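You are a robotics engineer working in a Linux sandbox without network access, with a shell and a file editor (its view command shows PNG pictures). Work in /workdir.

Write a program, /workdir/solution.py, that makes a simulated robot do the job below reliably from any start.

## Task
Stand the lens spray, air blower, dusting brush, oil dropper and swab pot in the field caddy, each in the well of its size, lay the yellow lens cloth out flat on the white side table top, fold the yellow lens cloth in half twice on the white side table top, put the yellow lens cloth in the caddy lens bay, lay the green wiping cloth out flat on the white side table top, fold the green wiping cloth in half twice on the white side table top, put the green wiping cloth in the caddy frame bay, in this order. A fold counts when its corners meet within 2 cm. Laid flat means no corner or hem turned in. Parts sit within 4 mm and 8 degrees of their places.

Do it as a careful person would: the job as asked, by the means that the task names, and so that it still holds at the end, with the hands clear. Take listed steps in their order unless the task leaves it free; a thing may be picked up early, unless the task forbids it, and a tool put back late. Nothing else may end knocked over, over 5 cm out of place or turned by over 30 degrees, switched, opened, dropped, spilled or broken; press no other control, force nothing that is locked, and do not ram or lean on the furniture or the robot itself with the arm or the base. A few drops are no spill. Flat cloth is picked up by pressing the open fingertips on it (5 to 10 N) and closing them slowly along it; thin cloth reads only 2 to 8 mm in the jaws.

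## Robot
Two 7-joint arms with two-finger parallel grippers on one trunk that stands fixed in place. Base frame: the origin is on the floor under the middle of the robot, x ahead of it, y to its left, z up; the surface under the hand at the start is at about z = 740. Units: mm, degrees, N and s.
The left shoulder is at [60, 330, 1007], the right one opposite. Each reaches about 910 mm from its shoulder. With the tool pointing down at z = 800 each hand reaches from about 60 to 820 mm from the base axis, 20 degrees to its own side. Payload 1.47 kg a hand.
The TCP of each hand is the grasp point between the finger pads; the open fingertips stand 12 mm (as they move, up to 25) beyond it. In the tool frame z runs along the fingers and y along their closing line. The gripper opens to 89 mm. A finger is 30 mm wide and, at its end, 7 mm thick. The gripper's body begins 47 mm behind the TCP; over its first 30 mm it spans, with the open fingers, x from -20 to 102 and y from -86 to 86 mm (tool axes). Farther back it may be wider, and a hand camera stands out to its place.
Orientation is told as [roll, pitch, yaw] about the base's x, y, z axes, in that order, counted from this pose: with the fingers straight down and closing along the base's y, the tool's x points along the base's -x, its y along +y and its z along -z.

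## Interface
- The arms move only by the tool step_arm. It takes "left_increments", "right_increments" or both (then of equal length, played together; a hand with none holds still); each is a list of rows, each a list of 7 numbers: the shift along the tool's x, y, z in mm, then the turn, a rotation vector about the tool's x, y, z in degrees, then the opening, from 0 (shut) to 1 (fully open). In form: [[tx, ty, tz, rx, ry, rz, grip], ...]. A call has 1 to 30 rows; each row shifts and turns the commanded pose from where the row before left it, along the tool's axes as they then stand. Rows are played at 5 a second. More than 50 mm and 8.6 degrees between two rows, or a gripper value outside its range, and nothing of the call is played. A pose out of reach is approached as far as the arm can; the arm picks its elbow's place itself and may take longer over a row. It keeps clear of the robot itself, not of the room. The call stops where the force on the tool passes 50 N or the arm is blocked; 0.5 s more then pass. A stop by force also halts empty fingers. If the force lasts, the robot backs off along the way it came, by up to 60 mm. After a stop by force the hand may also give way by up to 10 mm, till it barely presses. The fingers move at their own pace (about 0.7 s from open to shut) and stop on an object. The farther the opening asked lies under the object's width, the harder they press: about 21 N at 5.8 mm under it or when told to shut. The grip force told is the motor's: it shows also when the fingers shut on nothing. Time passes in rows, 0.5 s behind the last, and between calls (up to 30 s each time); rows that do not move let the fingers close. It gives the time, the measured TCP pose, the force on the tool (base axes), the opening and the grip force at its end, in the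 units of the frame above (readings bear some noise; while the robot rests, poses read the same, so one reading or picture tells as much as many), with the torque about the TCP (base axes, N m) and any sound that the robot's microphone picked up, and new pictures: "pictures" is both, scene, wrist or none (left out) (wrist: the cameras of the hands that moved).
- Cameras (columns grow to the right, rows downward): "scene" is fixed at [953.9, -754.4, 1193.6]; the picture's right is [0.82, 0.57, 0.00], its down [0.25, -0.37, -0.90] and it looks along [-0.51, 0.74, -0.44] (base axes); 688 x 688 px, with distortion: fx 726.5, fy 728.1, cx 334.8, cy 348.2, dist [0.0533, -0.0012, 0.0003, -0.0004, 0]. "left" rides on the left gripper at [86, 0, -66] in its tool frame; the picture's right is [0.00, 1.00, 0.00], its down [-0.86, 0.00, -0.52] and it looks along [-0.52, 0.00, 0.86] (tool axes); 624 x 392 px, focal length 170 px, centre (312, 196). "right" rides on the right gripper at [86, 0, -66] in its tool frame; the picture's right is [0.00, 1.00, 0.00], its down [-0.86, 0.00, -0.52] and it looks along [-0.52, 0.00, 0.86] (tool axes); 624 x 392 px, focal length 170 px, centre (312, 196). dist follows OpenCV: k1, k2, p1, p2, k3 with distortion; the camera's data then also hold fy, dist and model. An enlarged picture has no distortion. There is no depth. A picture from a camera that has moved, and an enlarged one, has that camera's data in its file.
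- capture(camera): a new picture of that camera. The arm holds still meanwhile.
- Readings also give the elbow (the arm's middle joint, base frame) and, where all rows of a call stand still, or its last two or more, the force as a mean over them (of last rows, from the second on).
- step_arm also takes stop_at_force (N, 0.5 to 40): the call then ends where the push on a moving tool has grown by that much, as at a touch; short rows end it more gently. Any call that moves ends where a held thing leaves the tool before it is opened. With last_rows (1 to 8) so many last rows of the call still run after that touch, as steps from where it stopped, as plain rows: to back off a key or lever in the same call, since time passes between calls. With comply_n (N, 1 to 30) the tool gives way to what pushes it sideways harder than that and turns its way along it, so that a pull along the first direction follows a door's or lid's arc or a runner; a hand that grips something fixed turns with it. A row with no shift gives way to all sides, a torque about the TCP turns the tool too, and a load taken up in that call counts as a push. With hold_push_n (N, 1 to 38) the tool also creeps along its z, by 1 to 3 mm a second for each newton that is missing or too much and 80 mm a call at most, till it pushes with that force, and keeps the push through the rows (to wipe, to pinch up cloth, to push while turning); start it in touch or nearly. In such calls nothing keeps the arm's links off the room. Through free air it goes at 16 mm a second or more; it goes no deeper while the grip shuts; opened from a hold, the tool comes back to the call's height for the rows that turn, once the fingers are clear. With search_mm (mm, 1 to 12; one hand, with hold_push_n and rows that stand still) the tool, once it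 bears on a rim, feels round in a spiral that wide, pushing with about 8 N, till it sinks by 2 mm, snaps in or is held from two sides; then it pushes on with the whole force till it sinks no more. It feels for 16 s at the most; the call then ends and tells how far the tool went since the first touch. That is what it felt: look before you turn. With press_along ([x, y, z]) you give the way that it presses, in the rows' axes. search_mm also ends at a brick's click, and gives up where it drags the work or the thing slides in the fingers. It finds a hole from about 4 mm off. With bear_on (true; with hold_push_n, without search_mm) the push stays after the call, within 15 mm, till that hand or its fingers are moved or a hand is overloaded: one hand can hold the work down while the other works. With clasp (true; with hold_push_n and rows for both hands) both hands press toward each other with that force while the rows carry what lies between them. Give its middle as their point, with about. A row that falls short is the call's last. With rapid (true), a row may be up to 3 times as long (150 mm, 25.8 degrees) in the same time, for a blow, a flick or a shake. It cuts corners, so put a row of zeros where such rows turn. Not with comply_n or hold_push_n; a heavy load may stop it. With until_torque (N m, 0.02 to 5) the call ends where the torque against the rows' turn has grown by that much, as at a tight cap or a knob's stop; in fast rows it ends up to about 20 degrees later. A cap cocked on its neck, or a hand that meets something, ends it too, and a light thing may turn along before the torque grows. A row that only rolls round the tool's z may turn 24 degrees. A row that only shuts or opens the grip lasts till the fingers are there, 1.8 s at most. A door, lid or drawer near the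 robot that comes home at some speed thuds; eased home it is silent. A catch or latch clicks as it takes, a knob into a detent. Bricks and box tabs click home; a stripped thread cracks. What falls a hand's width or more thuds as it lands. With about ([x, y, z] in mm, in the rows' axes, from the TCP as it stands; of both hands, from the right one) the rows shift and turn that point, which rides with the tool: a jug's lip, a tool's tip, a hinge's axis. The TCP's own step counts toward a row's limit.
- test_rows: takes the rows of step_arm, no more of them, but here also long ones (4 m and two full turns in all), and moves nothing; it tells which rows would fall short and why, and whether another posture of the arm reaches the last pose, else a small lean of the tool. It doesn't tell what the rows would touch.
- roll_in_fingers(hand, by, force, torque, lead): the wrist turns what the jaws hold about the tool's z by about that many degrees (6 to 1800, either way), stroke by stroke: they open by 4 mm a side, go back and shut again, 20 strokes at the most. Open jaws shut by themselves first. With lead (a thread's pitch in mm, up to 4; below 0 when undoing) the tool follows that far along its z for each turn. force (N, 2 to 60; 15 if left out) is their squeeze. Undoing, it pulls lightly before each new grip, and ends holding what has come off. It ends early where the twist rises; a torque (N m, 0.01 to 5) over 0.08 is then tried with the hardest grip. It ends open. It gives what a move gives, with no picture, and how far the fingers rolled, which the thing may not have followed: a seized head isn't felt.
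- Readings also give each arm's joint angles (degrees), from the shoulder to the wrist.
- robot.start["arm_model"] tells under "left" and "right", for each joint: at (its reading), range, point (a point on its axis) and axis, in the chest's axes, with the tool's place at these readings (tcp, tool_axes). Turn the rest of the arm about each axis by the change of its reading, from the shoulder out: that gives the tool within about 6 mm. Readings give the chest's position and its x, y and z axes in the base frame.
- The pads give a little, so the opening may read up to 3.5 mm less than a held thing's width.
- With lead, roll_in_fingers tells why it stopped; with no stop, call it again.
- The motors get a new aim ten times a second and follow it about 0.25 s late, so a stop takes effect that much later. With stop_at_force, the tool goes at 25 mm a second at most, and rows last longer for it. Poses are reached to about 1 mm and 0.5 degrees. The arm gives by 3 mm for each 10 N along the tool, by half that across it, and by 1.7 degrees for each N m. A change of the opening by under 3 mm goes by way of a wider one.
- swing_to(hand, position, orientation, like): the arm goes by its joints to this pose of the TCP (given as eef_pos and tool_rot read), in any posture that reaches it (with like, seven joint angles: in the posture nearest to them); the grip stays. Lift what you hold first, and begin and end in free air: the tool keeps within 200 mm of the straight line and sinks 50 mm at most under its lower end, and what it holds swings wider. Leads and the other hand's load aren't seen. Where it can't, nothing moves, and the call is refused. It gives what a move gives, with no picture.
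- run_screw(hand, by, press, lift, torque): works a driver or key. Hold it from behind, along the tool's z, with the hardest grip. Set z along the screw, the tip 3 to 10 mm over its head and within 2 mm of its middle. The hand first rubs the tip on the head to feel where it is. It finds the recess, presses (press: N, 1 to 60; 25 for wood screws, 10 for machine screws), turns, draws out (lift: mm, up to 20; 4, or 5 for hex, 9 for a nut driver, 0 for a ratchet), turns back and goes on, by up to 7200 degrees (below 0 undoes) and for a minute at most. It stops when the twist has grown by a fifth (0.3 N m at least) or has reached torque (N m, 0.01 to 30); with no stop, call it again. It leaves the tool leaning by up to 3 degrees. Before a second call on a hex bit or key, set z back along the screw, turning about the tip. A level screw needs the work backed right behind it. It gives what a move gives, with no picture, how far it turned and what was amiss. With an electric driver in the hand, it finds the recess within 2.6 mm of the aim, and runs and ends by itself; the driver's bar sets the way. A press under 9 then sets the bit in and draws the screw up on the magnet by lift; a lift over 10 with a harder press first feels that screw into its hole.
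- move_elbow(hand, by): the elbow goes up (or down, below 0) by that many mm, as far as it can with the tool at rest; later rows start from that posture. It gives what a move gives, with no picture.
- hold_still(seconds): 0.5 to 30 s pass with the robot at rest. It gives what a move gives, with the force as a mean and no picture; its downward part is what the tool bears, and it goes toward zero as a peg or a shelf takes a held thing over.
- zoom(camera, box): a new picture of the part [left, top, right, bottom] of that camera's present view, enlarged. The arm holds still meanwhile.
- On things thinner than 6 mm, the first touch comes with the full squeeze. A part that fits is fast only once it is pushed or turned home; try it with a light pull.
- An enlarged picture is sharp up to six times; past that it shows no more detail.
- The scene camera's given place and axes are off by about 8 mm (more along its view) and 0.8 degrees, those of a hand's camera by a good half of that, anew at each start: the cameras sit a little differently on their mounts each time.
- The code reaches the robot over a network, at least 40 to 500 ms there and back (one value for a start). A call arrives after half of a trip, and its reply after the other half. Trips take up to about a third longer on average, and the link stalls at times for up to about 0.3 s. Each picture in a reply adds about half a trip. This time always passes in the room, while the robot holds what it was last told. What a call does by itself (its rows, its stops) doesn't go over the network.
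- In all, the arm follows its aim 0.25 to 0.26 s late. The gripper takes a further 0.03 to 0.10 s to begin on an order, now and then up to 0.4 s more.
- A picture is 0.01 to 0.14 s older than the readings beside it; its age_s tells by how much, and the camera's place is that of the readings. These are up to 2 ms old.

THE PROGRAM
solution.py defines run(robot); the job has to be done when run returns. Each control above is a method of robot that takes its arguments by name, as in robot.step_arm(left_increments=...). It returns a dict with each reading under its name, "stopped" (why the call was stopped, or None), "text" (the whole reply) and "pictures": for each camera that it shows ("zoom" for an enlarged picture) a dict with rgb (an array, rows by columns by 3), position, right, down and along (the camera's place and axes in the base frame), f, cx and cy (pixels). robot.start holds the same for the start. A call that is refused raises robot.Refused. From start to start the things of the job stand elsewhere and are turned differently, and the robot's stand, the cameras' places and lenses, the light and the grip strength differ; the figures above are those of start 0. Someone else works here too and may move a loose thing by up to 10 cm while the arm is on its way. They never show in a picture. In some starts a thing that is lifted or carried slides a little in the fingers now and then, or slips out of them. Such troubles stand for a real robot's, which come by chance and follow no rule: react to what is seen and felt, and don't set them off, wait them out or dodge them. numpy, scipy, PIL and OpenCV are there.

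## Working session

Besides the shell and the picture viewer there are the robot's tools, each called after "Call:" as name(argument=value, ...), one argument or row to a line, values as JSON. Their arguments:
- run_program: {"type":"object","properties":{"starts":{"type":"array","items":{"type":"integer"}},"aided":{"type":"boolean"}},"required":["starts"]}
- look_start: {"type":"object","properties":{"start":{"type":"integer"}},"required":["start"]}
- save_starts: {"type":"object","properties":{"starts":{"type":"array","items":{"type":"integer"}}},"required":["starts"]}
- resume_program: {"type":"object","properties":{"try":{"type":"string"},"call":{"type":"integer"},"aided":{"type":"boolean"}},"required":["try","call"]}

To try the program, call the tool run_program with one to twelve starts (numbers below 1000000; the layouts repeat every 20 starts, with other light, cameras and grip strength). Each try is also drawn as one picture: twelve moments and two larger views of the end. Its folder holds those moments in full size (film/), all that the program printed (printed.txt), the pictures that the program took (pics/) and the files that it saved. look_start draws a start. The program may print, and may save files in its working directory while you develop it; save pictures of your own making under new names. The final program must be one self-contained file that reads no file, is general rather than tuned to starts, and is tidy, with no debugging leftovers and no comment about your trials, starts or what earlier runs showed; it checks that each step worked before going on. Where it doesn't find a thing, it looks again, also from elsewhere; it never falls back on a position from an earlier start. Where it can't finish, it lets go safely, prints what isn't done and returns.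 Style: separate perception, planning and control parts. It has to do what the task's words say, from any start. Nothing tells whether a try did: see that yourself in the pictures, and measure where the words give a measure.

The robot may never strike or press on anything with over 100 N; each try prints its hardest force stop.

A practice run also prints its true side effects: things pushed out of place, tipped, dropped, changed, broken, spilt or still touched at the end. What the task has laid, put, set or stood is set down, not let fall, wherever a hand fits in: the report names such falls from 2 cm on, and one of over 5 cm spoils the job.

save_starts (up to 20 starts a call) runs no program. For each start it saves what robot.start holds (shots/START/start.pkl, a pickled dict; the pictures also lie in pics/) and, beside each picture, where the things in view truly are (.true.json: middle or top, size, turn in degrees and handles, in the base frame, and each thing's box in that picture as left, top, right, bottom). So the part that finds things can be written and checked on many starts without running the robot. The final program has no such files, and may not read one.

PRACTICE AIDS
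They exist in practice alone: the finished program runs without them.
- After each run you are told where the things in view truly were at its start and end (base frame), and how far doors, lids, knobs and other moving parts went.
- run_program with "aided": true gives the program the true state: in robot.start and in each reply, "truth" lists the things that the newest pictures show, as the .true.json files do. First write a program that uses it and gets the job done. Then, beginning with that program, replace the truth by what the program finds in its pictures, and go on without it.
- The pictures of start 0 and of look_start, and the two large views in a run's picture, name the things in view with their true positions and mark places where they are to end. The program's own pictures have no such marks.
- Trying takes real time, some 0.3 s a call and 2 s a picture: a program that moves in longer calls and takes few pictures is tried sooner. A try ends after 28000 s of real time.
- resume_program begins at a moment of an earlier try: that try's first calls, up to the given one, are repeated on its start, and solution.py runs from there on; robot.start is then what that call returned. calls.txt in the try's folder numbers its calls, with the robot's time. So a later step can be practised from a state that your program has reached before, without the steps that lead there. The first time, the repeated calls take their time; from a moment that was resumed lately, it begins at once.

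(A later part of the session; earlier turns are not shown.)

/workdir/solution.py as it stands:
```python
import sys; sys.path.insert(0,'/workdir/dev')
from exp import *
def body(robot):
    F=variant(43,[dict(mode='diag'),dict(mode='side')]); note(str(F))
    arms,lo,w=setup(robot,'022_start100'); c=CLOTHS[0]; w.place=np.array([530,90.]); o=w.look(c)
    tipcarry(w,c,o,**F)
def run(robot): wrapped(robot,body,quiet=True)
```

```bash
cd /workdir; cat src/f_arms.py src/d_cloth.py; cat dev/rs.py dev/harness.py; cat runs/022_start100/solution.py
```

```text
# ======================================================================================
# Control: the arms
# ======================================================================================

ROW_SHIFT, ROW_TURN, ROWS_A_CALL = 48.0, 8.3, 30
LEFT_LEAN = (22.0, 62.0)  # keeps the left elbow away from the wall beside the table


class Arms:
    """Moves the hands from Pose to Pose and takes their cameras' pictures."""

    def __init__(self, robot):
        self.robot, self.reply = robot, robot.start
        self.models = {hand: ArmModel(robot.start, hand) for hand in HANDS}
        self.mounts = {hand: np.zeros(6) for hand in HANDS}
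        self.gap = {hand: FULL_GAP for hand in HANDS}
        self.aim, self.pose = {}, {}
        for hand in HANDS:
            self._take_reading(hand)

    def _take_reading(self, hand):
        """Goes on from where the hand is measured to be. The wrist joint tells the heading's lap."""
        pos, axes = self.aim[hand] = read_pose(self.reply, hand)
        wrist = self.joints(hand)[6] * (1 if hand == "left" else -1)
        about = bearing(pos - SHOULDER[hand]) + wrist
        heading, dip, roll = Rotation.from_matrix(axes).as_euler("ZYX", degrees=True)
        self.pose[hand] = Pose(pos, about + wrap(heading - about), -dip, wrap(roll - 180.0))

    def _follow_reading(self, hand):
        """Keeps the believed command near the readings, so that small misses don't add up."""
        (pos, axes), (read_pos, read_axes) = self.aim[hand], read_pose(self.reply, hand)
        turn = Rotation.from_matrix(axes.T @ read_axes).as_rotvec()
        if length(read_pos - pos) > 8.0 or length(turn) > np.radians(3.0):
            self._take_reading(hand)
        else:
            self.aim[hand] = (pos + 0.25 * (read_pos - pos),
                              axes @ Rotation.from_rotvec(0.25 * turn).as_matrix())

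    def position(self, hand):
        return np.array(self.reply[hand + "_eef_pos"], float)

    def lifted(self, hand, z):
        """The hand's present pose, raised to this height if it is lower."""
        return raised(self.pose[hand], max(self.pose[hand].pos[2], z))

    def force(self, hand):
        return np.array(self.reply[hand + "_force"], float)

    def joints(self, hand):
        return np.array(self.reply[hand + "_joint angles"], float)

    def opening(self, hand):
        return float(self.reply[hand + "_finger_gap"])

    def play(self, tracks, **options):
        """Plays equally long lists of (Pose, gap), one for each hand. Gives the reason of a stop, if any."""
        while any(tracks.values()):
            count, rows = ROWS_A_CALL, {}
            if "left" in tracks:
                count = self._mind_left_elbow([pose for pose, _ in tracks["left"][:count]])
            for hand, track in tracks.items():
                pos, axes = self.aim[hand]
                rows[hand + "_increments"] = []
                for pose, gap in track[:count]:
                    shift = axes.T @ (pose.pos - pos)
                    turn = Rotation.from_matrix(axes.T @ tool_axes(*pose[1:]))
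                    turn = turn.as_rotvec(degrees=True)
                    shift *= min(1.0, ROW_SHIFT / max(length(shift), 1e-9))
                    turn *= min(1.0, ROW_TURN / max(length(turn), 1e-9))
                    rows[hand + "_increments"].append(np.r_[shift, turn, gap / FULL_GAP].tolist())
                    pos = pos + axes @ shift
                    axes = axes @ Rotation.from_rotvec(turn, degrees=True).as_matrix()
                self.aim[hand], self.pose[hand], self.gap[hand] = (pos, axes), pose, gap
            self.reply = self.robot.step_arm(**rows, **options)
            for hand in tracks:
                if self.reply["stopped"] or "hold_push_n" in options:
                    self._take_reading(hand)
                else:
                    self._follow_reading(hand)
            if self.reply["stopped"]:
                return self.reply["stopped"]
            tracks = {hand: track[count:] for hand, track in tracks.items()}
        return None

    def follow(self, routes, gap=None, step=44.0, eased=False, rest=0, **options):
        """Takes each hand through its list of poses, in step with the other one."""
        keys = np.array([[np.hstack(pose) for pose in (self.pose[hand], *route)]
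                         for hand, route in routes.items()])
        legs = np.diff(keys, axis=1)
        effort = np.maximum(length(legs[..., :3]) / step, length(legs[..., 3:]) / 7.8).max(axis=0)
        if eased:
            marks = np.r_[0.0, np.cumsum(effort + 1e-6)]
            count = int(np.ceil(marks[-1] * np.pi / 2))
            times = marks[-1] * (1 - np.cos(np.pi * np.arange(1, count + 1) / count)) / 2
        else:
            marks = np.r_[0.0, np.cumsum(np.maximum(np.ceil(effort), 1))]
            times = np.arange(1, marks[-1] + 1)
        times = np.r_[times, [marks[-1]] * rest]
        tracks = {}
        for hand, key in zip(routes, keys):
            states = np.array([np.interp(times, marks, column) for column in key.T]).T
            opening = self.gap[hand] if gap is None else gap
            tracks[hand] = [(Pose(state[:3], *state[3:]), opening) for state in states]
        return self.play(tracks, **options)

    def go(self, hand, *poses, **options):
        return self.follow({hand: poses}, **options)

    def set_gaps(self, hands, gap, rows=1, **options):
        """Opens or shuts the fingers evenly over so many rows."""
        return self.play({hand: [(self.pose[hand], float(value))
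                                 for value in np.linspace(self.gap[hand], gap, rows + 1)[1:]]
                          for hand in hands}, **options)

    def reached(self, hand, pose, within=6.0):
        return length(self.position(hand) - pose.pos) < within

    def _mind_left_elbow(self, poses):
        """Sets the left elbow so that it keeps its lean; gives for how many of these poses it will."""
        low, high = LEFT_LEAN
        for may_set in (True, False):
            leans = self.models["left"].leans_along(self.joints("left"), poses)
            strays = (leans < min(low, leans[0] - 3)) | (leans > max(high, leans[0] + 3))
            if not strays.any():
                return len(poses)
            if may_set:
                self.lean_elbow("left", np.clip(leans[0] + (low + high - leans.min() - leans.max()) / 2,
                                                low + 3, high - 3))
        return max(int(strays.argmax()) - 1, 2)

    def lean_elbow(self, hand, goal):
        model, angles = self.models[hand], self.joints(hand)
        lean, wanted = model.lean(angles), model.with_lean(angles, goal)
        note('  lean', hand, lean, goal, model.lean(wanted))
        if lean < 10:
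            self._swing(hand, wanted)
        elif abs(lean - model.lean(wanted)) > 4:
            elbows = [model.links(each)[0][3] for each in (angles, wanted)]
            self.reply = self.robot.move_elbow(hand=hand, by=float(elbows[1][2] - elbows[0][2]))

    def untwist_right_arm(self):
        """Brings the right arm back to its plain posture if it has begun to wind up. Needs free air."""
        angles, pose = self.joints("right"), self.pose["right"]
        ahead = bearing(pose.pos - SHOULDER["right"])
        if abs(self.models["right"].lean(angles)) > 12 or max(abs(angles[2]), abs(angles[4])) > 70:
            note('  untwist', angles)
            self._swing("right", np.array([ahead, 0, 0, 120, 0, 70, ahead - pose.heading]))

    def _swing(self, hand, like):
        try:
            self.reply = self.robot.swing_to(hand=hand, position=self.reply[hand + "_eef_pos"],
                                             orientation=self.reply[hand + "_tool_rot"],
                                             like=like.tolist())
        except self.robot.Refused:
            return
        self._take_reading(hand)

    def views(self):
        """The hand pictures that came with the last reply."""
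        return [View(picture, hand, self.reply, self.mounts)
                for hand, picture in self.reply["pictures"].items() if hand in HANDS]

    def look(self, hand, points=None):
        """A new picture of a hand's camera, enlarged to frame the points if any are given."""
        if points is None:
            picture = self.robot.capture(camera=hand)["pictures"][hand]
        else:
            box = framing_box(*read_pose(self.reply, hand), points)
            picture = self.robot.zoom(camera=hand, box=box)["pictures"]["zoom"]
        return View(picture, hand, self.reply, self.mounts)




# ======================================================================================
# Perception: the cloths
# ======================================================================================

CLOTH_SIDE = 247.0

# A point that juts out of an outline, and how much (0 to 1) it looks like a corner of the cloth.
Tip = namedtuple("Tip", "place sharpness")


class Outline:
    """The shape that a cloth shows from above, on a grid of 1 mm that begins at `origin`."""

    def __init__(self, contour, shape, origin):
        self.mask = cv2.drawContours(np.zeros(shape, np.uint8), [contour], 0, 1, -1)
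        self.origin, self.rim = origin, contour[:, 0, ::-1] + origin
        self.points = np.argwhere(self.mask) + origin
        self.middle, self.area = self.points.mean(axis=0), len(self.points)
        self._depths = cv2.distanceTransform(self.mask, cv2.DIST_L2, 5)
        box = cv2.minAreaRect(self.rim.astype(np.float32))
        self.box, self.size = cv2.boxPoints(box).astype(float), np.sort(box[1])

    def _at(self, image, points):
        cells = np.moveaxis(np.asarray(points) - self.origin, -1, 0)
        return ndimage.map_coordinates(image, cells, order=1)

    def depth(self, points):
        """How far inside the outline each point lies."""
        return self._at(self._depths, points)

    def openings(self, radius):
        """The outline's inner angle at each point of its rim, judged within this radius."""
        disc = (length(plane_grid((-radius,) * 2, (radius + 1,) * 2, 1.0, 0.0)) <= radius) * 1.0
        return 360 * self._at(cv2.filter2D(self.mask.astype(np.float32), -1, disc / disc.sum()), self.rim)

    def tips(self):
        near, far = self.openings(16), self.openings(36)
        jutting, tips = 165.0 - (near + far) / 2, []
        while jutting.max() > 0 and len(tips) < 10:
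            index = jutting.argmax()
            blunt = max(near[index] - 8, far[index])
            tips.append(Tip(self.rim[index], float(1 / (1 + np.exp((blunt - 110) / 6)))))
            jutting[length(self.rim - self.rim[index]) < 40] = 0.0
        return tips

    def corners(self):
        """Where the sides meet, if each goes on as it runs some way short of the corner."""
        corners = []
        for index, corner in enumerate(self.box):
            ways = unit(self.box[[index - 1, index - 3]] - corner)
            rim = (self.rim - corner) @ ways.T
            lines = []
            for along, inward in (rim.T, rim.T[::-1]):
                side = (along > 40) & (along < 125) & (inward < self.size[0] / 2)
                lines.append(np.polyfit(along[side], inward[side], 1) if side.sum() > 9 else (0, 0))
            (slope_a, offset_a), (slope_b, offset_b) = np.clip(lines, (-0.2, 0), (0.2, 30))
            corners.append(corner + np.linalg.solve([[-slope_a, 1], [1, -slope_b]],
                                                    [offset_a, offset_b]) @ ways)
        return np.array(corners)

    def corner_gaps(self):
        """How much is missing of each corner."""
        corners = self.corners()
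        return length(self.rim[:, None] - corners).min(axis=0) * (self.depth(corners) == 0)

    def edge_middles(self):
        return (self.box + np.roll(self.box, 1, axis=0)) / 2

    def is_flat(self):
        return (self.size[0] > CLOTH_SIDE - 8 and self.area > 0.955 * CLOTH_SIDE ** 2
                and self.corner_gaps().max() < 14)

    def is_halved(self):
        return (abs(self.size - (CLOTH_SIDE / 2, CLOTH_SIDE)).max() < 14
                and self.area > 0.92 * self.size.prod())

    def is_quartered(self):
        return abs(self.size - CLOTH_SIDE / 2).max() < 22 and self.area > 0.8 * self.size.prod()


def over_table(table, points, margin):
    return (abs(table.to_local(points)) < TABLE_SIZE / 2 - margin).all(axis=-1)


def find_cloth(views, cloth, table):
    """Roughly where a cloth lies on the table, as its middle and radius, or None."""
    points = table_grid(table, TABLE_Z + 10)
    seen = sum(view.sample(view.free, points) for view in views)
    votes = sum(view.sample(view.paint(cloth.colour) * view.free, points) for view in views)
    labels, count = ndimage.label(votes > 0.5 * np.maximum(seen, 1.0))
    patch = max((points[labels == label, :2] for label in range(1, count + 1)), key=len, default=[])
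    if len(patch) < 120:
        return None
    return patch.mean(axis=0), float(np.percentile(length(patch - patch.mean(axis=0)), 90))


def find_outline(view, cloth, table, z):
    """A cloth's outline in a view from above, and whether all of it shows. None if none of it does."""
    grid = plane_grid(view.place[:2] - 330, view.place[:2] + 330, 1.0, z)
    mask = (view.sample(view.paint(cloth.colour), grid) > 0.5) & over_table(table, grid, -20)
    mask = cv2.morphologyEx(mask.astype(np.uint8), cv2.MORPH_CLOSE, np.ones((3, 3)))
    contours, _ = cv2.findContours(mask, cv2.RETR_EXTERNAL, cv2.CHAIN_APPROX_NONE)
    contour = max(contours, key=cv2.contourArea, default=None)
    if contour is None or cv2.contourArea(contour) < 2000:
        return None, False
    shown = cv2.erode((view.sample(view.free, grid) > 0.99).astype(np.uint8), np.ones((7, 7)))
    whole = bool(shown[contour[:, 0, 1], contour[:, 0, 0]].all())
    return Outline(contour, mask.shape, grid[0, 0, :2]), whole
from harness import *
import harness, glob
def setup(robot,run):
    L=pickle.load(open(glob.glob(f'/workdir/runs/{run}*')[0]+'/log.pkl','rb'))
    arms=Arms(robot); arms.mounts.update(L['mounts']); lo=Lookout(arms); sc=lo.scene
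    T={t['name']:t for t in L['log'][0]['rep']['truth']}; tb=np.array(T['white side table top']['top'][:2])
    sc.table=Frame(tb,0); sc.caddy=Frame(tb+(-22,-275),0); sc.seated=set(TOOLS)
    for h in HANDS: arms.gap[h]=arms.opening(h)
    return arms,lo,ClothWork(arms,lo)
def tc(cloth): return corners(cloth)
def spread(cloth,dim=2):
    C=tc(cloth)[:,:dim]; return max(length(a-b) for a in C for b in C)
def peek(arms,hand,p,r=90):
    p=np.array(p,float); p=np.r_[p,760][:3]
    return arms.look(hand,[p+(a,b,c) for a in(-r,r) for b in(-r,r) for c in(-r/2,r/2)])
def scene_peek(robot,p,r=120):
    pic=robot.start['pictures'].get('scene') or pickle.load(open('/workdir/shots/0/start.pkl','rb'))['pictures']['scene']
    d=np.array(p,float)-pic['position']; z=d@pic['along']; u=pic['cx']+pic['f']*(d@pic['right'])/z; v=pic['cy']+pic['f']*(d@pic['down'])/z; k=pic['f']*r/z
    robot.zoom(camera='scene',box=[int(max(u-k,0)),int(max(v-k,0)),int(min(u+k,687)),int(min(v+k,687))])
def bull(w,hand,tip,inward,inner=26,gap=44,push=6,both=False,head=None):
    """outer finger on the table beyond tip; inner finger on the cloth"""
    P=tip+inward*(inner-gap/2); H=easy_heading(hand,P,bearing(inward)+90,180) if head is None else head
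    return w.pinch({hand:Pinch(pose_at(P,PINCH_Z,H),gap,np.zeros(2) if both else inward)},push=push)
def sweep(w,hand,edge,inward,inner=26,gap=44,push=6,roll=0.,tilt=0.,head=None,anchor=1.):
    """outer finger beyond the edge, lower by roll"""
    H=easy_heading(hand,edge,bearing(inward)+90,180) if head is None else head
    sgn=np.sign(toward(H-90)@-inward)   # +y finger is the outer one
    P=edge+inward*(inner-gap/2)-inward*22*np.sin(np.radians(roll))-toward(H)*22*np.sin(np.radians(tilt))
    return w.pinch({hand:Pinch(pose_at(P,PINCH_Z,H,tilt,sgn*roll),gap,anchor*inward)},push=push)
import lib, pickle, traceback, os
from lib import *
class Spy:
    def __init__(s,robot):
        s.r=robot; s.start=robot.start; s.Refused=robot.Refused; s.T={}; s.log=[]; s.n=0; s.t=0; s.t0=time.time(); s.note(robot.start,'start',{})
    def note(s,rep,name,k):
        for t in rep.get('truth',[]): s.T[t['name']]=t
        s.t=rep.get('t',s.t)
        pics={c:{a:b for a,b in p.items() if a!='rgb'} for c,p in rep.get('pictures',{}).items()}
        s.log.append(dict(n=s.n,name=name,args={a:b for a,b in k.items() if 'incre' not in a},rep={a:b for a,b in rep.items() if a not in('pictures','arm_model')},pics=pics))
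        if rep.get('stopped') and 'as was asked' not in rep['stopped']: print(f'  [{s.n}] STOP:',rep['stopped'][:160])
        for l in rep['text'].split('\n'):
            if name!='start' and not l.startswith(('left_','right_','chest','t:')) and 'joints allow' not in l and 'stopped in' not in l and 'times; it has' not in l and 'mean' not in l and 'so far' not in l and l.strip(): print(f'  [{s.n}] >',l[:200])
        return rep
    def __getattr__(s,n):
        def f(**k):
            rep=getattr(s.r,n)(**k); s.n+=1
            return s.note(rep,n,k)
        return f
SPY=None
def fmt(a):
    if isinstance(a,(float,np.floating)): return '%.2f'%a
    if isinstance(a,np.ndarray): return str(np.round(a,1).tolist()).replace(' ','')
    if isinstance(a,dict): return ' '.join(f'{k}:{fmt(v)}' for k,v in a.items())
    if isinstance(a,(tuple,list)): return '('+' '.join(fmt(v) for v in a)+')'
    return str(a)
def note(*a): print(f'[{SPY.n} t{SPY.t:.0f} r{time.time()-SPY.t0:.0f}]',*map(fmt,a))
def truth(thing,n=2): return np.array(SPY.T.get(thing.name,{}).get('centre',[np.nan]*3)[:n])
def truth_tilt(thing): return SPY.T.get(thing.name,{}).get('tilt')
def corners(cloth): return np.array(SPY.T.get(cloth.name,{}).get('own_corners',[[np.nan]*3]*4))
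def true_state(cloth):
    t=SPY.T.get(cloth.name)
    return '' if t is None else f"open {t['lies_open']} top {t['top_z']} "+str([[int(v) for v in c] for c in t['own_corners']]).replace(' ','')
lib.note,lib.truth,lib.truth_tilt,lib.corners,lib.true_state=note,truth,truth_tilt,corners,true_state
def wrapped(robot,body,quiet=True):
    global SPY
    SPY=Spy(robot); made=[]
    if 'arm_model' not in robot.start: robot.start['arm_model']=pickle.load(open('/workdir/shots/0/start.pkl','rb'))['arm_model']
    robot.start.setdefault('chest position',[0,0,1007.2]); init=Arms.__init__
    def hook(s,r): init(s,r); made.append(s)
    Arms.__init__=hook
    try: body(SPY)
    except Exception: traceback.print_exc(file=__import__('sys').stdout)
    pickle.dump(dict(log=SPY.log,mounts=made[0].mounts if made else None),open('log.pkl','wb'))
    note('END')
    if quiet: print(' '*2100)
import sys; sys.path.insert(0,'/workdir/dev')
from harness import *
def body(robot):
    lib.ROUNDS=1; lib.LAYS=7
    arms=Arms(robot); lookout=Lookout(arms); lookout.first_look(); ToolWork(arms,lookout).stand_in_wells()
    work=ClothWork(arms,lookout)
    for cloth in CLOTHS:
        try: work.stow(cloth)
        except Trouble as e: note('TROUBLE',e)
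def run(robot): wrapped(robot,body)
```

```bash
cd /workdir; cat src/g_tools.py; sed -n 1,150p src/e_plan.py
```

```text
# ======================================================================================
# Control: looking round, and standing the tools in their wells
# ======================================================================================

PARK = {"left": pose_at((310, 360), 1100, 0, 10), "right": pose_at((360, -300), 1000, 0, 15)}


class Lookout:
    """Keeps the scene up to date."""

    def __init__(self, arms):
        self.arms, self.scene = arms, Scene()

    def visit(self, gap=None, pictures="wrist", **poses):
        """Takes the empty hands up and over to these poses and gives the pictures from there."""
        arms = self.arms
        arms.follow({hand: [arms.lifted(hand, HOVER_Z), pose] for hand, pose in poses.items()},
                    gap=gap, rest=3, pictures=pictures)
        views = arms.views()
        if "right" in poses:
            arms.untwist_right_arm()
        return views

    def free_hand(self, hand):
        """Parks the other hand, out of this one's way."""
        other = HANDS[hand == "left"]
        if not self.arms.reached(other, PARK[other]):
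            self.visit(pictures="none", **{other: PARK[other]})

    def first_look(self):
        """Calibrates the hand cameras and finds the table, the caddy and the tools."""
        arms, scene = self.arms, self.scene
        views = arms.views()
        side = {hand: np.sign(arms.pose[hand].heading) for hand in HANDS}
        inward = (max(arms.position("left")[0], 500), min(arms.position("left")[1], 280))
        arms.go("left", pose_at(inward, 1020, 150 * side["left"]))
        arms.lean_elbow("left", np.mean(LEFT_LEAN))
        for left, right in ((((460, 270), 980, 90 * side["left"]), ((440, -110), 960, 95 * side["right"])),
                            (((440, 280), 1000, 0, 10), ((440, -110), 980, 0)),
                            (((500, 260), 960, -60), ((480, -150), 950, -80))):
            views += self.visit(left=pose_at(*left), right=pose_at(*right))
        arms.mounts.update(calibrate_mounts(views))
        scene.table = find_table(views) or Frame((560, 0), 0)
        views += self.look_over(0)
        arms.mounts.update(calibrate_mounts(views))
        scene.table = find_table(views)
        note('mounts', arms.mounts, 'table', scene.table.origin, scene.table.angle)
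        if scene.table is None:
            raise Trouble("the white side table was not found")
        self.find_caddy(views)
        self.find_tools(views)
        for cloth in CLOTHS:
            middle, radius = self.find_cloth(cloth, views)
            note(cloth.name, middle, radius, truth(cloth))
            scene.heaps[cloth] = Block(Frame(middle, 0), np.zeros(2), radius, TABLE_Z + 30)

    def look_over(self, round_number):
        """Pictures of the whole table, from other places in each round."""
        def over(x, y, z, heading, tilt):
            shift = 45.0 * toward(130.0 * round_number) * (round_number > 0)
            x, y = self.scene.table.to_base((x, y)) + shift
            return pose_at((np.clip(x, 400, 700), min(y, 280)), z, heading + 15 * (round_number % 3), tilt)

        return (self.visit(left=over(-160, 150, 980, 0, 30), right=over(-120, -260, 950, -10, 30))
                + self.visit(left=over(-30, 130, 970, 20, 20), right=over(70, -250, 950, 20, 30)))

    def find_caddy(self, views=None):
        for round_number in range(1, 4):
            views = views or self.look_over(round_number)
            caddy = find_caddy(views)
            if caddy is not None:
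                views.sort(key=lambda view: length(view.place[:2] - caddy.to_base((150, 0))))
                self.scene.caddy, quality = fit_caddy(views[:3], caddy, 8.0)
                note('caddy', self.scene.caddy.origin, self.scene.caddy.angle, quality)
                if quality > 0.25:
                    return
            views = None
        raise Trouble("the caddy was not found")

    def check_caddy(self, hand):
        """Measures the caddy from a hand that is over its wells. False if it isn't there."""
        corners = self.scene.caddy.to_base([(60, -95), (60, 95), (230, -95), (230, 95)])
        view = self.arms.look(hand, at_height(corners, TABLE_Z + CADDY_RIM))
        caddy, quality = fit_caddy([view], self.scene.caddy, 5.0)
        note('  caddy', caddy.to_base((150, 0)) - self.scene.caddy.to_base((150, 0)), caddy.angle, quality)
        if quality > 0.18:
            self.scene.caddy = caddy
        return quality > 0.18

    def find_tools(self, views=None, round_number=1, doubted=None):
        """Finds each tool anew that isn't in its well. The doubted one may well have fallen over."""
        scene = self.scene
        views = views or self.look_over(round_number)
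        for tool in TOOLS:
            if tool not in scene.seated:
                stance, like = find_standing(views, tool, scene.table)
                note(tool.name, stance and stance.foot[:2] - truth(tool), like)
                sure = like > (0.3 if tool == doubted else 0.13)
                scene.loose[tool] = stance if sure else self.search(tool, views)

    def search(self, tool, views):
        """Looks closely at each place that shows a tool's colour. Gives its stance, or None."""
        scene = self.scene
        fits = [fit_fallen(views, tool, spot) for spot in colour_spots(views, tool, scene.table)]
        note('  search', [(stance.foot + tool_height(tool) / 2 * stance.axis, like) for stance, like in fits], truth(tool, 3))
        for stance, _ in sorted(fits, key=lambda fit: -fit[1])[:3]:
            spot = stance.foot + main_band(tool)[1] * stance.axis
            stance, like = fit_fallen(self.circle_round(spot), tool, spot)
            note('  close', stance.foot + tool_height(tool) / 2 * stance.axis, stance.axis * 100, like, truth(tool, 3), truth_tilt(tool))
            if like > 0.15:
                if stance.axis[2] > 0.98 and length(stance.foot - scene.seat(tool).foot) < 7:
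                    scene.seated.add(tool)
                return standing(stance.foot, stance.foot[2]) if stance.axis[2] > 0.99 else stance
        return None

    def find_cloth(self, cloth, views=None):
        for round_number in range(1, 4):
            found = find_cloth(views or self.look_over(round_number), cloth, self.scene.table)
            if found is not None:
                return found
            views = None
        raise Trouble(f"the {cloth.name} was not found")

    def cloth_outline(self, cloth, place):
        """Looks at a cloth from straight above, beginning where it is believed to be."""
        arms, scene, best = self.arms, self.scene, None
        for count in range(4):
            by_caddy = scene.caddy.to_local(place)[1] < CADDY_SIZE[1] / 2
            hand, other = HANDS[::-1] if by_caddy else HANDS
            pose = viewing_pose(place, 290 if by_caddy else 370, 0, 10)
            pose.pos[1] = min(pose.pos[1], scene.table.origin[1] + TABLE_SIZE[1] / 2 - 120)
            while reach_margin(hand, pose) < 10 and pose.pos[0] > 400:
                pose.pos[0] -= 20
            self.visit(None, "none", **{hand: pose, other: PARK[other]})
            frame = place + box_corners((260 if by_caddy else 360) + 80 * count)
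            view = arms.look(hand, at_height(frame, TABLE_Z))
            outline, whole = find_outline(view, cloth, scene.table, TABLE_Z + 2 + CADDY_FLOOR * by_caddy)
            if outline is not None and whole and length(outline.middle - place) < 70:
                return outline
            best = outline or best
            place = self.find_cloth(cloth)[0] if outline is None else outline.middle
        if best is None:
            raise Trouble(f"the {cloth.name} was not found")
        return best

    def circle_round(self, spot):
        """Enlarged pictures of a spot from three sides."""
        hand = "left" if spot[1] > 0 and length((spot - SHOULDER["right"])[:2]) > 720 else "right"
        ahead, views = bearing(spot - SHOULDER[hand]), []
        self.free_hand(hand)
        for turn in (180, -70, 70):
            pose = viewing_pose(spot[:2] + 85 * toward(ahead + turn), 295, ahead)
            pose.pos[1] = min(pose.pos[1], PARK["left"].pos[1])
            while reach_margin(hand, pose) < 10 and length(pose.pos[:2]) > 500:
                pose.pos[:2] -= 20 * toward(ahead)
            self.visit(FULL_GAP, "none", **{hand: pose})
            views.append(self.arms.look(hand, spot + at_height(box_corners(180), 0)))
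        return views


class ToolWork:
    """Stands the tools in their wells. The left hand helps only where the right one can't reach."""

    def __init__(self, arms, lookout):
        self.arms, self.lookout, self.scene = arms, lookout, lookout.scene

    def stand_in_wells(self):
        scene, setbacks = self.scene, 0
        while len(scene.seated) < len(TOOLS):
            loose = [tool for tool in TOOLS if tool not in scene.seated]
            astray = [tool for tool in loose if scene.loose[tool] is None or scene.loose[tool].axis[2] < 0.99]
            tool = (astray or loose)[0]
            if scene.loose[tool] is not None:
                if tool in astray:
                    self.recover(tool)
                elif self.stand_in_well(tool):
                    continue
            setbacks += 1
            if setbacks > 20:
                raise Trouble(f"the {tool.name} could not be stood in its well")
            self.lookout.find_tools(round_number=setbacks, doubted=tool)

    def stand_in_well(self, tool):
        """False if the upright tool doesn't end in its well."""
        scene, blocks = self.scene, self.scene.blocks(tool)
        hold = plan_hold("right", tool, scene.loose[tool].foot, 20, blocks)
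        if hold is None:
            self.recover(tool)
            return False
        end = plan_hold("right", tool, scene.seat(tool).foot, 8, blocks, [hold.pose.tilt])
        if end is None:
            self.shift_one_of(self.neighbours(tool, scene.seat(tool).foot))
            return False
        hold = self.hover(tool, hold)
        return hold is not None and self.take(hold) and self.insert(tool, hold, end)

    def holds(self, hold):
        return abs(self.arms.opening(hold.hand) - hold.width) < max(0.25 * hold.width, 4.5)

    def hover(self, tool, hold):
        """Measures a tool from just above it. Gives the hold set right, or None if it isn't there."""
        arms, hand, stance = self.arms, hold.hand, self.scene.stance(tool)
        self.lookout.free_hand(hand)
        arms.go(hand, arms.lifted(hand, HOVER_Z), raised(hold.pose, HOVER_Z), gap=hold.gap, rest=3)
        found, quality = fit_tool([arms.look(hand, box_round(stance, tool, 20))], tool, stance, 12.0)
        note(tool.name, hand, hold.pose, 'room', clearance(hold.pose, hold.gap, self.scene.blocks(tool)), 'hover', found.foot + tool_height(tool) / 2 * found.axis - truth(tool, 3), quality)
        if quality < 0.27:
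            return None
        self.scene.loose[tool] = found
        return hold._replace(pose=hold.pose._replace(pos=hold.pose.pos + found.foot - stance.foot))

    def take(self, hold):
        """Comes down round a tool and shuts the fingers. False, and open again, if it isn't held."""
        arms, hand, pose = self.arms, hold.hand, hold.pose
        stopped = (arms.go(hand, raised(pose, min(pose.pos[2] + 65, HOVER_Z)), step=30)
                   or arms.go(hand, pose, step=10, stop_at_force=6))
        if not stopped and arms.reached(hand, pose):
            arms.set_gaps([hand], hold.width + 3)
            arms.set_gaps([hand], 0.0)
            note('  closed', arms.opening(hand), arms.force(hand), arms.position(hand) - pose.pos)
            if self.holds(hold):
                return True
            arms.set_gaps([hand], hold.gap)
        note('  not taken', stopped, arms.position(hand) - pose.pos)
        return False

    def carry(self, tool, hold, end):
        """Takes the held tool to just above the end pose. False if it is lost."""
        arms, scene, hand = self.arms, self.scene, hold.hand
        load = in_hand(tool_skin(tool, scene.loose[tool]), arms.pose[hand])
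        scene.loose[tool] = None
        scene.seated.discard(tool)
        route = low_route(arms.pose[hand], end.pose, load, scene.blocks())
        if not arms.go(hand, *route, eased=True, rest=2) and self.holds(hold):
            return True
        self.give_up_load(hand)
        return False

    def give_up_load(self, hand):
        """Sets down on the free table whatever still hangs in the fingers."""
        arms = self.arms
        note('  lost', arms.opening(hand), arms.position(hand))
        if arms.opening(hand) > 1.5:
            spots = table_grid(self.scene.table, TABLE_Z)[20:-20:5, 20:-20:5].reshape(-1, 3)
            blocks = self.scene.blocks() + list(self.scene.heaps.values())
            free = np.min([level_gap(block, spots) for block in blocks], axis=0)
            spot = spots[(np.minimum(free, 110) - length(spots - arms.position(hand)) / 10).argmax()]
            high = arms.lifted(hand, HOVER_Z + 30)
            arms.go(hand, high, pose_at(spot, high.pos[2], high.heading, high.tilt), eased=True)
            arms.go(hand, raised(arms.pose[hand], TABLE_Z + 20), step=10, stop_at_force=3)
            arms.set_gaps([hand], 60.0, 3)
        arms.go(hand, arms.lifted(hand, HOVER_Z))

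    def insert(self, tool, hold, end):
        """Carries the held tool to its well, lowers it in and lets go. False if it doesn't end there."""
        arms, scene, hand = self.arms, self.scene, hold.hand
        behind = (hold.pose.pos - arms.position(hand))[:2] @ toward(hold.pose.heading)
        if not self.carry(tool, hold, end):
            return False
        if not self.lookout.check_caddy(hand):
            self.give_up_load(hand)
            self.lookout.find_caddy()
            return False
        foot = scene.seat(tool).foot - at_height(behind * toward(end.pose.heading), 0.0)
        if not self.feel_into_well(end._replace(pose=holding_pose(tool, foot, *end.pose[1:]))):
            self.give_up_load(hand)
            return False
        arms.set_gaps([hand], end.gap, 2)
        arms.go(hand, arms.lifted(hand, HOVER_Z), eased=True, rest=2)
        self.lookout.check_caddy(hand)
        seat = scene.seat(tool)
        _, quality = fit_tool([arms.look(hand, box_round(seat, tool, 15))], tool, seat, 2.0)
        note('  seated', quality, truth(tool, 3), truth_tilt(tool))
        if quality > 0.25:
            scene.seated.add(tool)
        return tool in scene.seated

    def feel_into_well(self, end):
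        """Lowers the held tool till it stands on the well's floor, trying round about if it meets the rim."""
        arms, hand, pose = self.arms, end.hand, end.pose
        shifts = [np.zeros(2)] + [radius * toward(turn) for radius, count in ((1.4, 6), (2.8, 10), (4.4, 14))
                                  for turn in np.arange(count) * 360 / count * (count / 2 + 1) % 360 + radius * 20]
        for shift in shifts:
            aim = pose_at(pose.pos[:2] + shift, pose.pos[2] - 3, pose.heading, pose.tilt)
            over = raised(aim, max(arms.position(hand)[2] + 3, pose.pos[2] + CADDY_RIM))
            arms.go(hand, over, raised(over, over.pos[2] - 2), aim, step=5, stop_at_force=4)
            high = arms.position(hand)[2] - pose.pos[2]
            note('  high', high, shift, arms.position(hand)[:2] - aim.pos[:2], arms.opening(hand))
            if not self.holds(end):
                return False
            if high < 17:
                return True
        return False

    def neighbours(self, tool, place):
        """The other tools near a place, the nearest first."""
        distances = {other: length((stance.foot - place)[:2]) for other in TOOLS if other != tool
                     for stance in [self.scene.stance(other)] if stance is not None}
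        return [other for other in sorted(distances, key=distances.get) if distances[other] < 170]

    def recover(self, tool):
        """Brings a tool that has fallen, or is hard to get at, a step nearer to standing free."""
        scene = self.scene
        if self.shift_one_of([tool]):
            return
        stance = scene.stance(tool)
        near = self.neighbours(tool, stance.foot + tool.balance * stance.axis)
        if near and plan_shifting(tool, scene, near):
            if self.shift_one_of([other for other in near if plan_shifting(tool, scene, [other])] + near):
                return
        rolling = plan_rolling(tool, scene)
        note('  rolling', rolling)
        if rolling is not None and stance.axis[2] < 0.99:
            self.roll(*rolling)

    def shift_one_of(self, tools):
        """Moves the first of these tools that can be taken to the free table. False if none can."""
        for tool in tools:
            plan = plan_shifting(tool, self.scene)
            note('  shift', tool.name, plan)
            if plan is not None:
                hold, end = self.hover(tool, plan[0]), plan[1]
                if hold is not None and self.take(hold) and self.carry(tool, hold, end):
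                    self.set_down(end)
                    note('  set down', truth(tool, 3), truth_tilt(tool), np.round(self.arms.reply[end.hand + '_joint angles']))
                return True
        return False

    def set_down(self, end):
        arms, hand = self.arms, end.hand
        arms.go(hand, raised(end.pose, end.pose.pos[2] - 10), step=5, stop_at_force=3)
        arms.set_gaps([hand], end.gap, 3)
        pose = arms.pose[hand]
        arms.go(hand, pose._replace(pos=pose.pos - 45 * tool_axes(*pose[1:])[:, 2]), step=20)

    def roll(self, hand, pose, way):
        arms = self.arms
        self.lookout.free_hand(hand)
        arms.go(hand, arms.lifted(hand, HOVER_Z), raised(pose, HOVER_Z), gap=0.0)
        arms.go(hand, raised(pose, pose.pos[2] + 25))
        if arms.go(hand, raised(pose, pose.pos[2] - 6), step=5, stop_at_force=2):
            arms.go(hand, shifted_by(arms.pose[hand], 40 * way), step=4, hold_push_n=3)
# ======================================================================================
# Planning: reach, clearance and the tools' ways
# ======================================================================================

HOLD_TILTS, HOVER_Z = (30.0, 20.0), 935.0

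# An obstacle that stands on the table: a rectangle, grown by a radius, up to a height.
Block = namedtuple("Block", "frame half radius top")

# How a hand holds a tool: its pose, the width between the jaws, and their gap when they are open.
Hold = namedtuple("Hold", "hand pose width gap")


class Scene:
    """What is believed of the table, the caddy, the tools and the cloths that lie about."""

    def __init__(self):
        self.table = self.caddy = None
        self.loose, self.seated, self.heaps = {}, set(), {}

    def seat(self, tool):
        """The tool's stance in its well."""
        return standing(self.caddy.to_base(tool.well), TABLE_Z + CADDY_FLOOR)

    def stance(self, tool):
        return self.seat(tool) if tool in self.seated else self.loose.get(tool)

    def blocks(self, *without):
        """All that a hand has to keep clear of. Beyond the table's sides are a bench and a wall."""
        def block(frame, middle, half, radius, top):
            return Block(Frame(frame.to_base(middle), frame.angle), np.array(half), radius, top)

        beside = TABLE_SIZE[1] / 2 + 500
        blocks = [block(self.table, (0, -beside), (900, 500), 0, TABLE_Z + 50),
                  block(self.table, (0, -beside - 50), (900, 500), 0, TABLE_Z + 90),
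                  block(self.table, (0, beside - 12), (900, 500), 0, TABLE_Z + 2000)]
        half, top = CADDY_SIZE / 2 - 1.5, TABLE_Z + CADDY_WALL
        blocks += [block(self.caddy, (0, y), (half[0], 0), 1.5, top) for y in (-half[1], half[1])]
        blocks += [block(self.caddy, (x, 0), (0, half[1]), 1.5, top)
                   for x in (half[0], -half[0], *(c.bay[0] + BAY_SIZE[0] / 2 + 1.5 for c in CLOTHS))]
        for tool in TOOLS:
            blocks.append(block(self.caddy, tool.well, (0, 0), tool.well_radius + 3,
                                TABLE_Z + CADDY_RIM))
            stance = self.stance(tool)
            if tool not in without and stance is not None:
                for height in np.linspace(tool_height(tool), 5, 10):
                    middle, radius = stance.foot + height * stance.axis, tool_radius(tool, height)
                    blocks.append(Block(Frame(middle[:2], 0), np.zeros(2), radius,
                                        middle[2] + radius * length(stance.axis[:2])))
        return blocks


def reach_margin(hand, pose):
    """How much farther (mm) the arm could stretch in this pose; below 0 it falls short."""
    fingers = tool_axes(*pose[1:])[:, 2]
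    wrist = pose.pos - 247.0 * fingers - SHOULDER[hand]
    along = wrist @ fingers
    stretch = np.hypot(along, length(wrist - along * fingers) - 76.0)
    twist = 155.0 - abs(pose.heading - bearing(wrist))
    return float(min(640.0 - stretch, stretch - 160.0, 4 * twist, length(wrist[:2]) - 170.0))


def easy_heading(hand, xy, heading, period=360.0):
    """The lap of this heading that twists the wrist least."""
    ahead = bearing(np.asarray(xy)[:2] - SHOULDER[hand][:2])
    return ahead + (heading - ahead + period / 2) % period - period / 2


class ArmModel:
    """An arm's joints. Its lean is the angle by which the elbow is swung from straight up to the right."""

    def __init__(self, start, hand):
        self.joints, self.chest = start["arm_model"][hand], np.array(start["chest position"], float)

    def links(self, angles):
        """A point on each joint's axis, the axes, the TCP and the tool's axes."""
        joints, points, axes = self.joints, np.zeros((7, 3)), np.zeros((7, 3))
        turn, shift = np.eye(3), self.chest
        for i, change in enumerate(np.radians(np.subtract(angles, joints["at"]))):
            points[i], axes[i] = turn @ joints["point"][i] + shift, turn @ joints["axis"][i]
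            step = cv2.Rodrigues(change * axes[i])[0]
            turn, shift = step @ turn, step @ (shift - points[i]) + points[i]
        return points, axes, turn @ joints["tcp"] + shift, turn @ np.transpose(joints["tool_axes"])

    def lean(self, angles):
        points = self.links(angles)[0]
        right, elbow = unit(np.cross(points[4] - points[0], UP)), points[3] - points[0]
        return bearing([elbow @ np.cross(right, unit(points[4] - points[0])), elbow @ right])

    def step_to(self, angles, pos, axes):
        """The least change of the joints toward a pose, and the change that leaves the hand at rest."""
        points, spins, tcp, tool = self.links(angles)
        slopes = np.hstack([np.cross(spins, tcp - points) / 1000, spins]).T
        miss = np.r_[(pos - tcp) / 1000, Rotation.from_matrix(axes @ tool.T).as_rotvec()]
        step = slopes.T @ np.linalg.solve(slopes @ slopes.T + 1e-5 * np.eye(6), miss)
        return np.degrees(step), np.linalg.svd(slopes)[2][-1]

    def leans_along(self, angles, poses):
        """The lean now and at each pose, for an arm that moves its joints as little as it can."""
        leans = [self.lean(angles)]
        for pose in poses:
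            for share in (0.5, 1.0):
                angles = angles + share * self.step_to(angles, pose.pos, tool_axes(*pose[1:]))[0]
            leans.append(self.lean(angles))
        return np.array(leans)

    def with_lean(self, angles, goal):
        """The joint angles that leave the hand where it is and bring the lean nearest to the goal."""
        low, high = np.transpose(self.joints["range"])
        hand = self.links(angles)[2:]
        for _ in range(200):
            step, idle = self.step_to(angles, *hand)
            moved = min((angles + step + way * idle for way in (-2, 2)),
                        key=lambda trial: abs(self.lean(trial) - goal))
            if abs(self.lean(angles) - goal) < 1.5 or ((moved < low + 2) | (moved > high - 2)).any():
                break
            angles = moved
        return angles


@functools.lru_cache(maxsize=None)
def gripper_skin(gap):
    """Points on the gripper's surface, in tool axes."""
    points = []
    for low, high in gripper_boxes(gap):
        steps = [np.linspace(a, b, int((b - a) / 10) + 2) for a, b in zip(low, high)]
        grid = np.stack(np.meshgrid(*steps), axis=-1).reshape(-1, 3)
        points.append(grid[((grid == low) | (grid == high)).any(axis=1)])
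    return np.vstack(points)


def tool_skin(tool, stance):
    """Points on a tool's surface."""
    across = np.linalg.svd(stance.axis[None])[2][1:]
    return np.vstack([stance.foot + height * stance.axis
                      + circle(tool_radius(tool, height), 8.0)[0] @ across
                      for height in np.linspace(0, tool_height(tool), 8)])


def placed(points, pose):
    """Points that ride with a hand, in the base frame."""
    return points @ tool_axes(*pose[1:]).T + pose.pos


def in_hand(points, pose):
    return (points - pose.pos) @ tool_axes(*pose[1:])


def level_gap(block, points):
    return length(np.maximum(abs(block.frame.to_local(points)) - block.half, 0)) - block.radius
```

```bash
cd /workdir; grep -h -i "short\|out of reach" runs/0[23]*/printed.txt runs/04*/printed.txt | sed 's/^ *\[[0-9]*\] //' | cut -c1-260 | sort | uniq -c | sort -rn | head -12; ls /tmp/*.py; cat /tmp/t6.py dev/fake.py dev/lib.py dev/ed.py; sed -n 150,175p src/e_plan.py
```

```text
      9 > left hand out of reach, approached as far as the arm can: row 1
      8 > right hand out of reach, approached as far as the arm can: row 1 (row 1: the arm would meet the other arm; short by 41.0 mm and 0.0 degrees)
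      3 > right hand out of reach, approached as far as the arm can: row 1 (row 1: the arm would meet the other arm; short by 44.0 mm and 0.0 degrees)
      3 > right hand out of reach, approached as far as the arm can: row 1 (row 1: the arm would meet the other arm; short by 43.0 mm and 0.0 degrees)
      3 > right hand out of reach, approached as far as the arm can: row 1 (row 1: the arm would meet the other arm; short by 42.0 mm and 0.0 degrees)
      3 > right hand out of reach, approached as far as the arm can: row 1 (row 1: joint 1 at its end (1 is at the shoulder); short by 22.0 mm and 3.0 degrees)
      2 > right hand out of reach, approached as far as the arm can: row 8 (row 8: the arm would meet the other arm; short by 27.0 mm and 1.0 degrees)
      2 > right hand out of reach, approached as far as the arm can: row 5 (row 5: joint 1 at its end (1 is at the shoulder); short by 22.0 mm and 0.0 degrees)
      2 > right hand out of reach, approached as far as the arm can: row 3 (row 3: joint 1 at its end (1 is at the shoulder); short by 31.0 mm and 0.0 degrees)
      2 > right hand out of reach, approached as far as the arm can: row 2 (row 2: joint 1 at its end (1 is at the shoulder); short by 33.0 mm and 0.0 degrees)
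      2 > right hand out of reach, approached as far as the arm can: row 2 (row 2: joint 1 at its end (1 is at the shoulder); short by 25.0 mm and 7.0 degrees)
      2 > right hand out of reach, approached as far as the arm can: row 2 (row 2: joint 1 at its end (1 is at the shoulder); short by 24.0 mm and 7.0 degrees)
/tmp/e1.py
/tmp/e2.py
/tmp/e3.py
/tmp/t1.py
/tmp/t2.py
/tmp/t3.py
/tmp/t4.py
/tmp/t5.py
/tmp/t6.py
/tmp/t7.py
/tmp/t8.py
/tmp/t9.py
import sys; sys.path.insert(0,'/workdir/dev')
from fake import *
verbose=len(sys.argv)>1
for n in ([int(a) for a in sys.argv[1:]] or (0,1,4,5,6,8,10,14,18)):
    R=Fake(n); lib.note=(lambda *a:print(R.n,*a)) if verbose else lambda *a:None
    if verbose:
        rep=R.rep
        def rp(*a):
            r=rep(*a); print(R.n,'R',np.round(R.p['right'][0]),np.round(R.q['right']),' L',np.round(R.p['left'][0]),np.round(r['left_elbow'][1])); return r
        R.rep=rp
    T=truth0(n); arms=Arms(R); lo=Lookout(arms); sc=lo.scene; tb=np.array(T['white side table top']['top'][:2]); sc.table=Frame(tb,0); sc.caddy=Frame(tb+(-22,-275),0); sc.seated=set(TOOLS)
    side={h:np.sign(arms.pose[h].heading) for h in HANDS}
    arms.go("left", pose_at((500,280), 1020, 150*side['left'])); arms.lean_elbow("left",42); R.maxy=0; lo.visit(left=pose_at((460,270),980,0),right=pose_at((440,-110),980,0))
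    near=lane(sc); w=ClothWork(arms,lo)
    for c,h in zip(CLOTHS,((-143,215),(5,224))):
        sc.heaps[c]=Block(Frame(tb+h,0),0,0,0)
        seq=[poly(tb+h+np.array([[-80,20],[0,60],[70,30],[60,-50],[-20,-50]])),poly(near+np.array([[30,170],[190,110],[275,-105],[70,-30]])),
             poly(near+np.array([[55,125],[260,125],[300,80],[300,-80],[260,-125],[55,-125]])),poly(near+(115,0)+box_corners(247)),poly(near+(140,0)+box_corners((124,247))),
             poly(plan_quarter_run(sc)[-1].pos[:2]+(-65,9)+box_corners(124)@turned(55).T),poly(sc.caddy.to_base(c.bay)+box_corners(124))]
        def look(cloth,place):
            by=sc.caddy.to_local(place)[1]<91; hand,other=HANDS[::-1] if by else HANDS; lo.visit(None,'none',**{hand:viewing_pose(place,290 if by else 370,0,10),other:PARK[other]}); return seq.pop(0)
        lo.cloth_outline=look; w.stow(c)
    print(n,tb,'calls',R.n,'max elbow y',round(R.maxy),"j6",round(R.j6),len(R.warn),R.warn[:1],R.warn[-1:])
from off import *
import lib
lib.truth=lambda *a:0; lib.truth_tilt=lambda *a:0; lib.true_state=lambda *a:''; lib.corners=lambda *a:0
class Fake:
    class Refused(Exception): pass
    def __init__(s,n):
        s.start=pickle.load(open(f'/workdir/shots/{n}/start.pkl','rb')); s.M={h:ArmModel(s.start,h) for h in HANDS}
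        s.q={h:np.array(s.start[h+'_joint angles'],float) for h in HANDS}; s.p={h:read_pose(s.start,h) for h in HANDS}; s.gap={h:89. for h in HANDS}; s.n=0; s.maxy=0; s.warn=[]
    def rep(s,stopped=None):
        s.n+=1; r=dict(stopped=stopped,pictures={},text='')
        for h in HANDS:
            r.update({h+'_eef_pos':s.p[h][0].copy(),h+'_tool_rot':Rotation.from_matrix(s.p[h][1]@TOOL_AT_ZERO).as_euler('xyz',degrees=True),h+'_finger_gap':max(s.gap[h],1.5),h+'_force':[0,0,0],h+'_joint angles':s.q[h].copy(),h+'_elbow':s.M[h].links(s.q[h])[0][3]})
        return r
    def step_arm(s,left_increments=(),right_increments=(),**k):
        if left_increments and right_increments: assert len(left_increments)==len(right_increments)
        for i in range(max(len(left_increments),len(right_increments))):
            assert i<30
            for h,rows in (('left',left_increments),('right',right_increments)):
                if rows:
                    r=np.array(rows[i]); assert length(r[:3])<=50 and length(r[3:6])<=8.6 and 0<=r[6]<=1
                    p,R=s.p[h]; s.p[h]=(p+R@r[:3],R@Rotation.from_rotvec(r[3:6],degrees=True).as_matrix()); s.gap[h]=r[6]*89
                    for f in (.3,.5,1,1): s.q[h]=s.q[h]+f*s.M[h].step_to(s.q[h],*s.p[h])[0]
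                    P,_,t,_=s.M[h].links(s.q[h]); lo,hi=np.transpose(s.M[h].joints['range'])
                    if length(t-s.p[h][0])>3 or (s.q[h]<lo).any() or (s.q[h]>hi).any(): s.warn.append((s.n,h,np.round(s.p[h][0]),np.round(s.q[h])))
                    if h=='right': s.j6=min(getattr(s,'j6',99),s.q[h][5])
                    if h=='left': s.maxy=max(s.maxy,P[3,1])
            if k.get('stop_at_force')==2 and length(s.p['left'][0]-s.p['right'][0])>228: return s.rep('force')
        return s.rep()
    def swing_to(s,hand,position,orientation,like):
        q=np.array(like,float)
        for _ in range(60):
            st,idle=s.M[hand].step_to(q,*s.p[hand]); q=q+.5*st+.3*idle*(idle@(np.array(like)-q))
        for _ in range(5): q=q+s.M[hand].step_to(q,*s.p[hand])[0]
        s.q[hand]=q; return s.rep()
    def move_elbow(s,hand,by):
        M=s.M[hand]; z=M.links(s.q[hand])[0][3,2]+by; c=[M.with_lean(s.q[hand],g) for g in range(15,75,5)]
        s.q[hand]=min(c,key=lambda q:abs(M.links(q)[0][3,2]-z)); return s.rep()
def poly(pts):
    pts=np.array(pts,float); o=pts.min(0)-20; c=np.round(pts-o).astype(np.int32)[:,::-1]; m=np.zeros((500,500),np.uint8); cv2.fillPoly(m,[c],1)
    return Outline(cv2.findContours(m,cv2.RETR_EXTERNAL,cv2.CHAIN_APPROX_NONE)[0][0],m.shape,o)
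import glob, time
for _f in sorted(glob.glob('/workdir/src/*.py')):
    exec(compile(open(_f).read(), _f, 'exec'))
np.set_printoptions(suppress=True,precision=2,linewidth=160)
def sub(p,*pairs):
    p='/workdir/'+p; s=open(p).read()
    for a,b in pairs:
        assert a in s,(p,a)
        s=s.replace(a,b)
    open(p,'w').write(s)
def cut(p,start,end,new):
    p='/workdir/'+p; s=open(p).read(); a=s.index(start); b=s.index(end,a+1) if end else len(s)
    open(p,'w').write(s[:a]+new+s[b:])
    return length(np.maximum(abs(block.frame.to_local(points)) - block.half, 0)) - block.radius


def clearance(pose, gap, blocks, least=0.0):
    """How far the gripper stays from the blocks when it comes down to this pose, if over the least."""
    points = placed(gripper_skin(round(gap)), pose)
    nearest = 40.0
    for block in blocks:
        low = points[points[:, 2] < block.top + nearest]
        if len(low) and level_gap(block, pose.pos) < 330:
            nearest = min(nearest, np.hypot(np.maximum(level_gap(block, low), 0),
                                            np.maximum(low[:, 2] - block.top, 0)).min())
            if nearest <= least:
                break
    return float(nearest)


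def low_route(start, end, load, blocks):
    """Poses from above start to above end, as low as keeps the hand and its load (in tool axes) clear."""
    skin = np.vstack([load, gripper_skin(round(np.ptp(load[:, 1])))[::2]])
    count = int(max(length((end.pos - start.pos)[:2]) / 20, abs(end.heading - start.heading) / 6,
                    abs(end.tilt - start.tilt) / 6)) + 2
    route = [Pose(*(a + share * (b - a) for a, b in zip(start, end)))
             for share in np.linspace(0, 1, count)]
    heights = []
    for pose in route:
```

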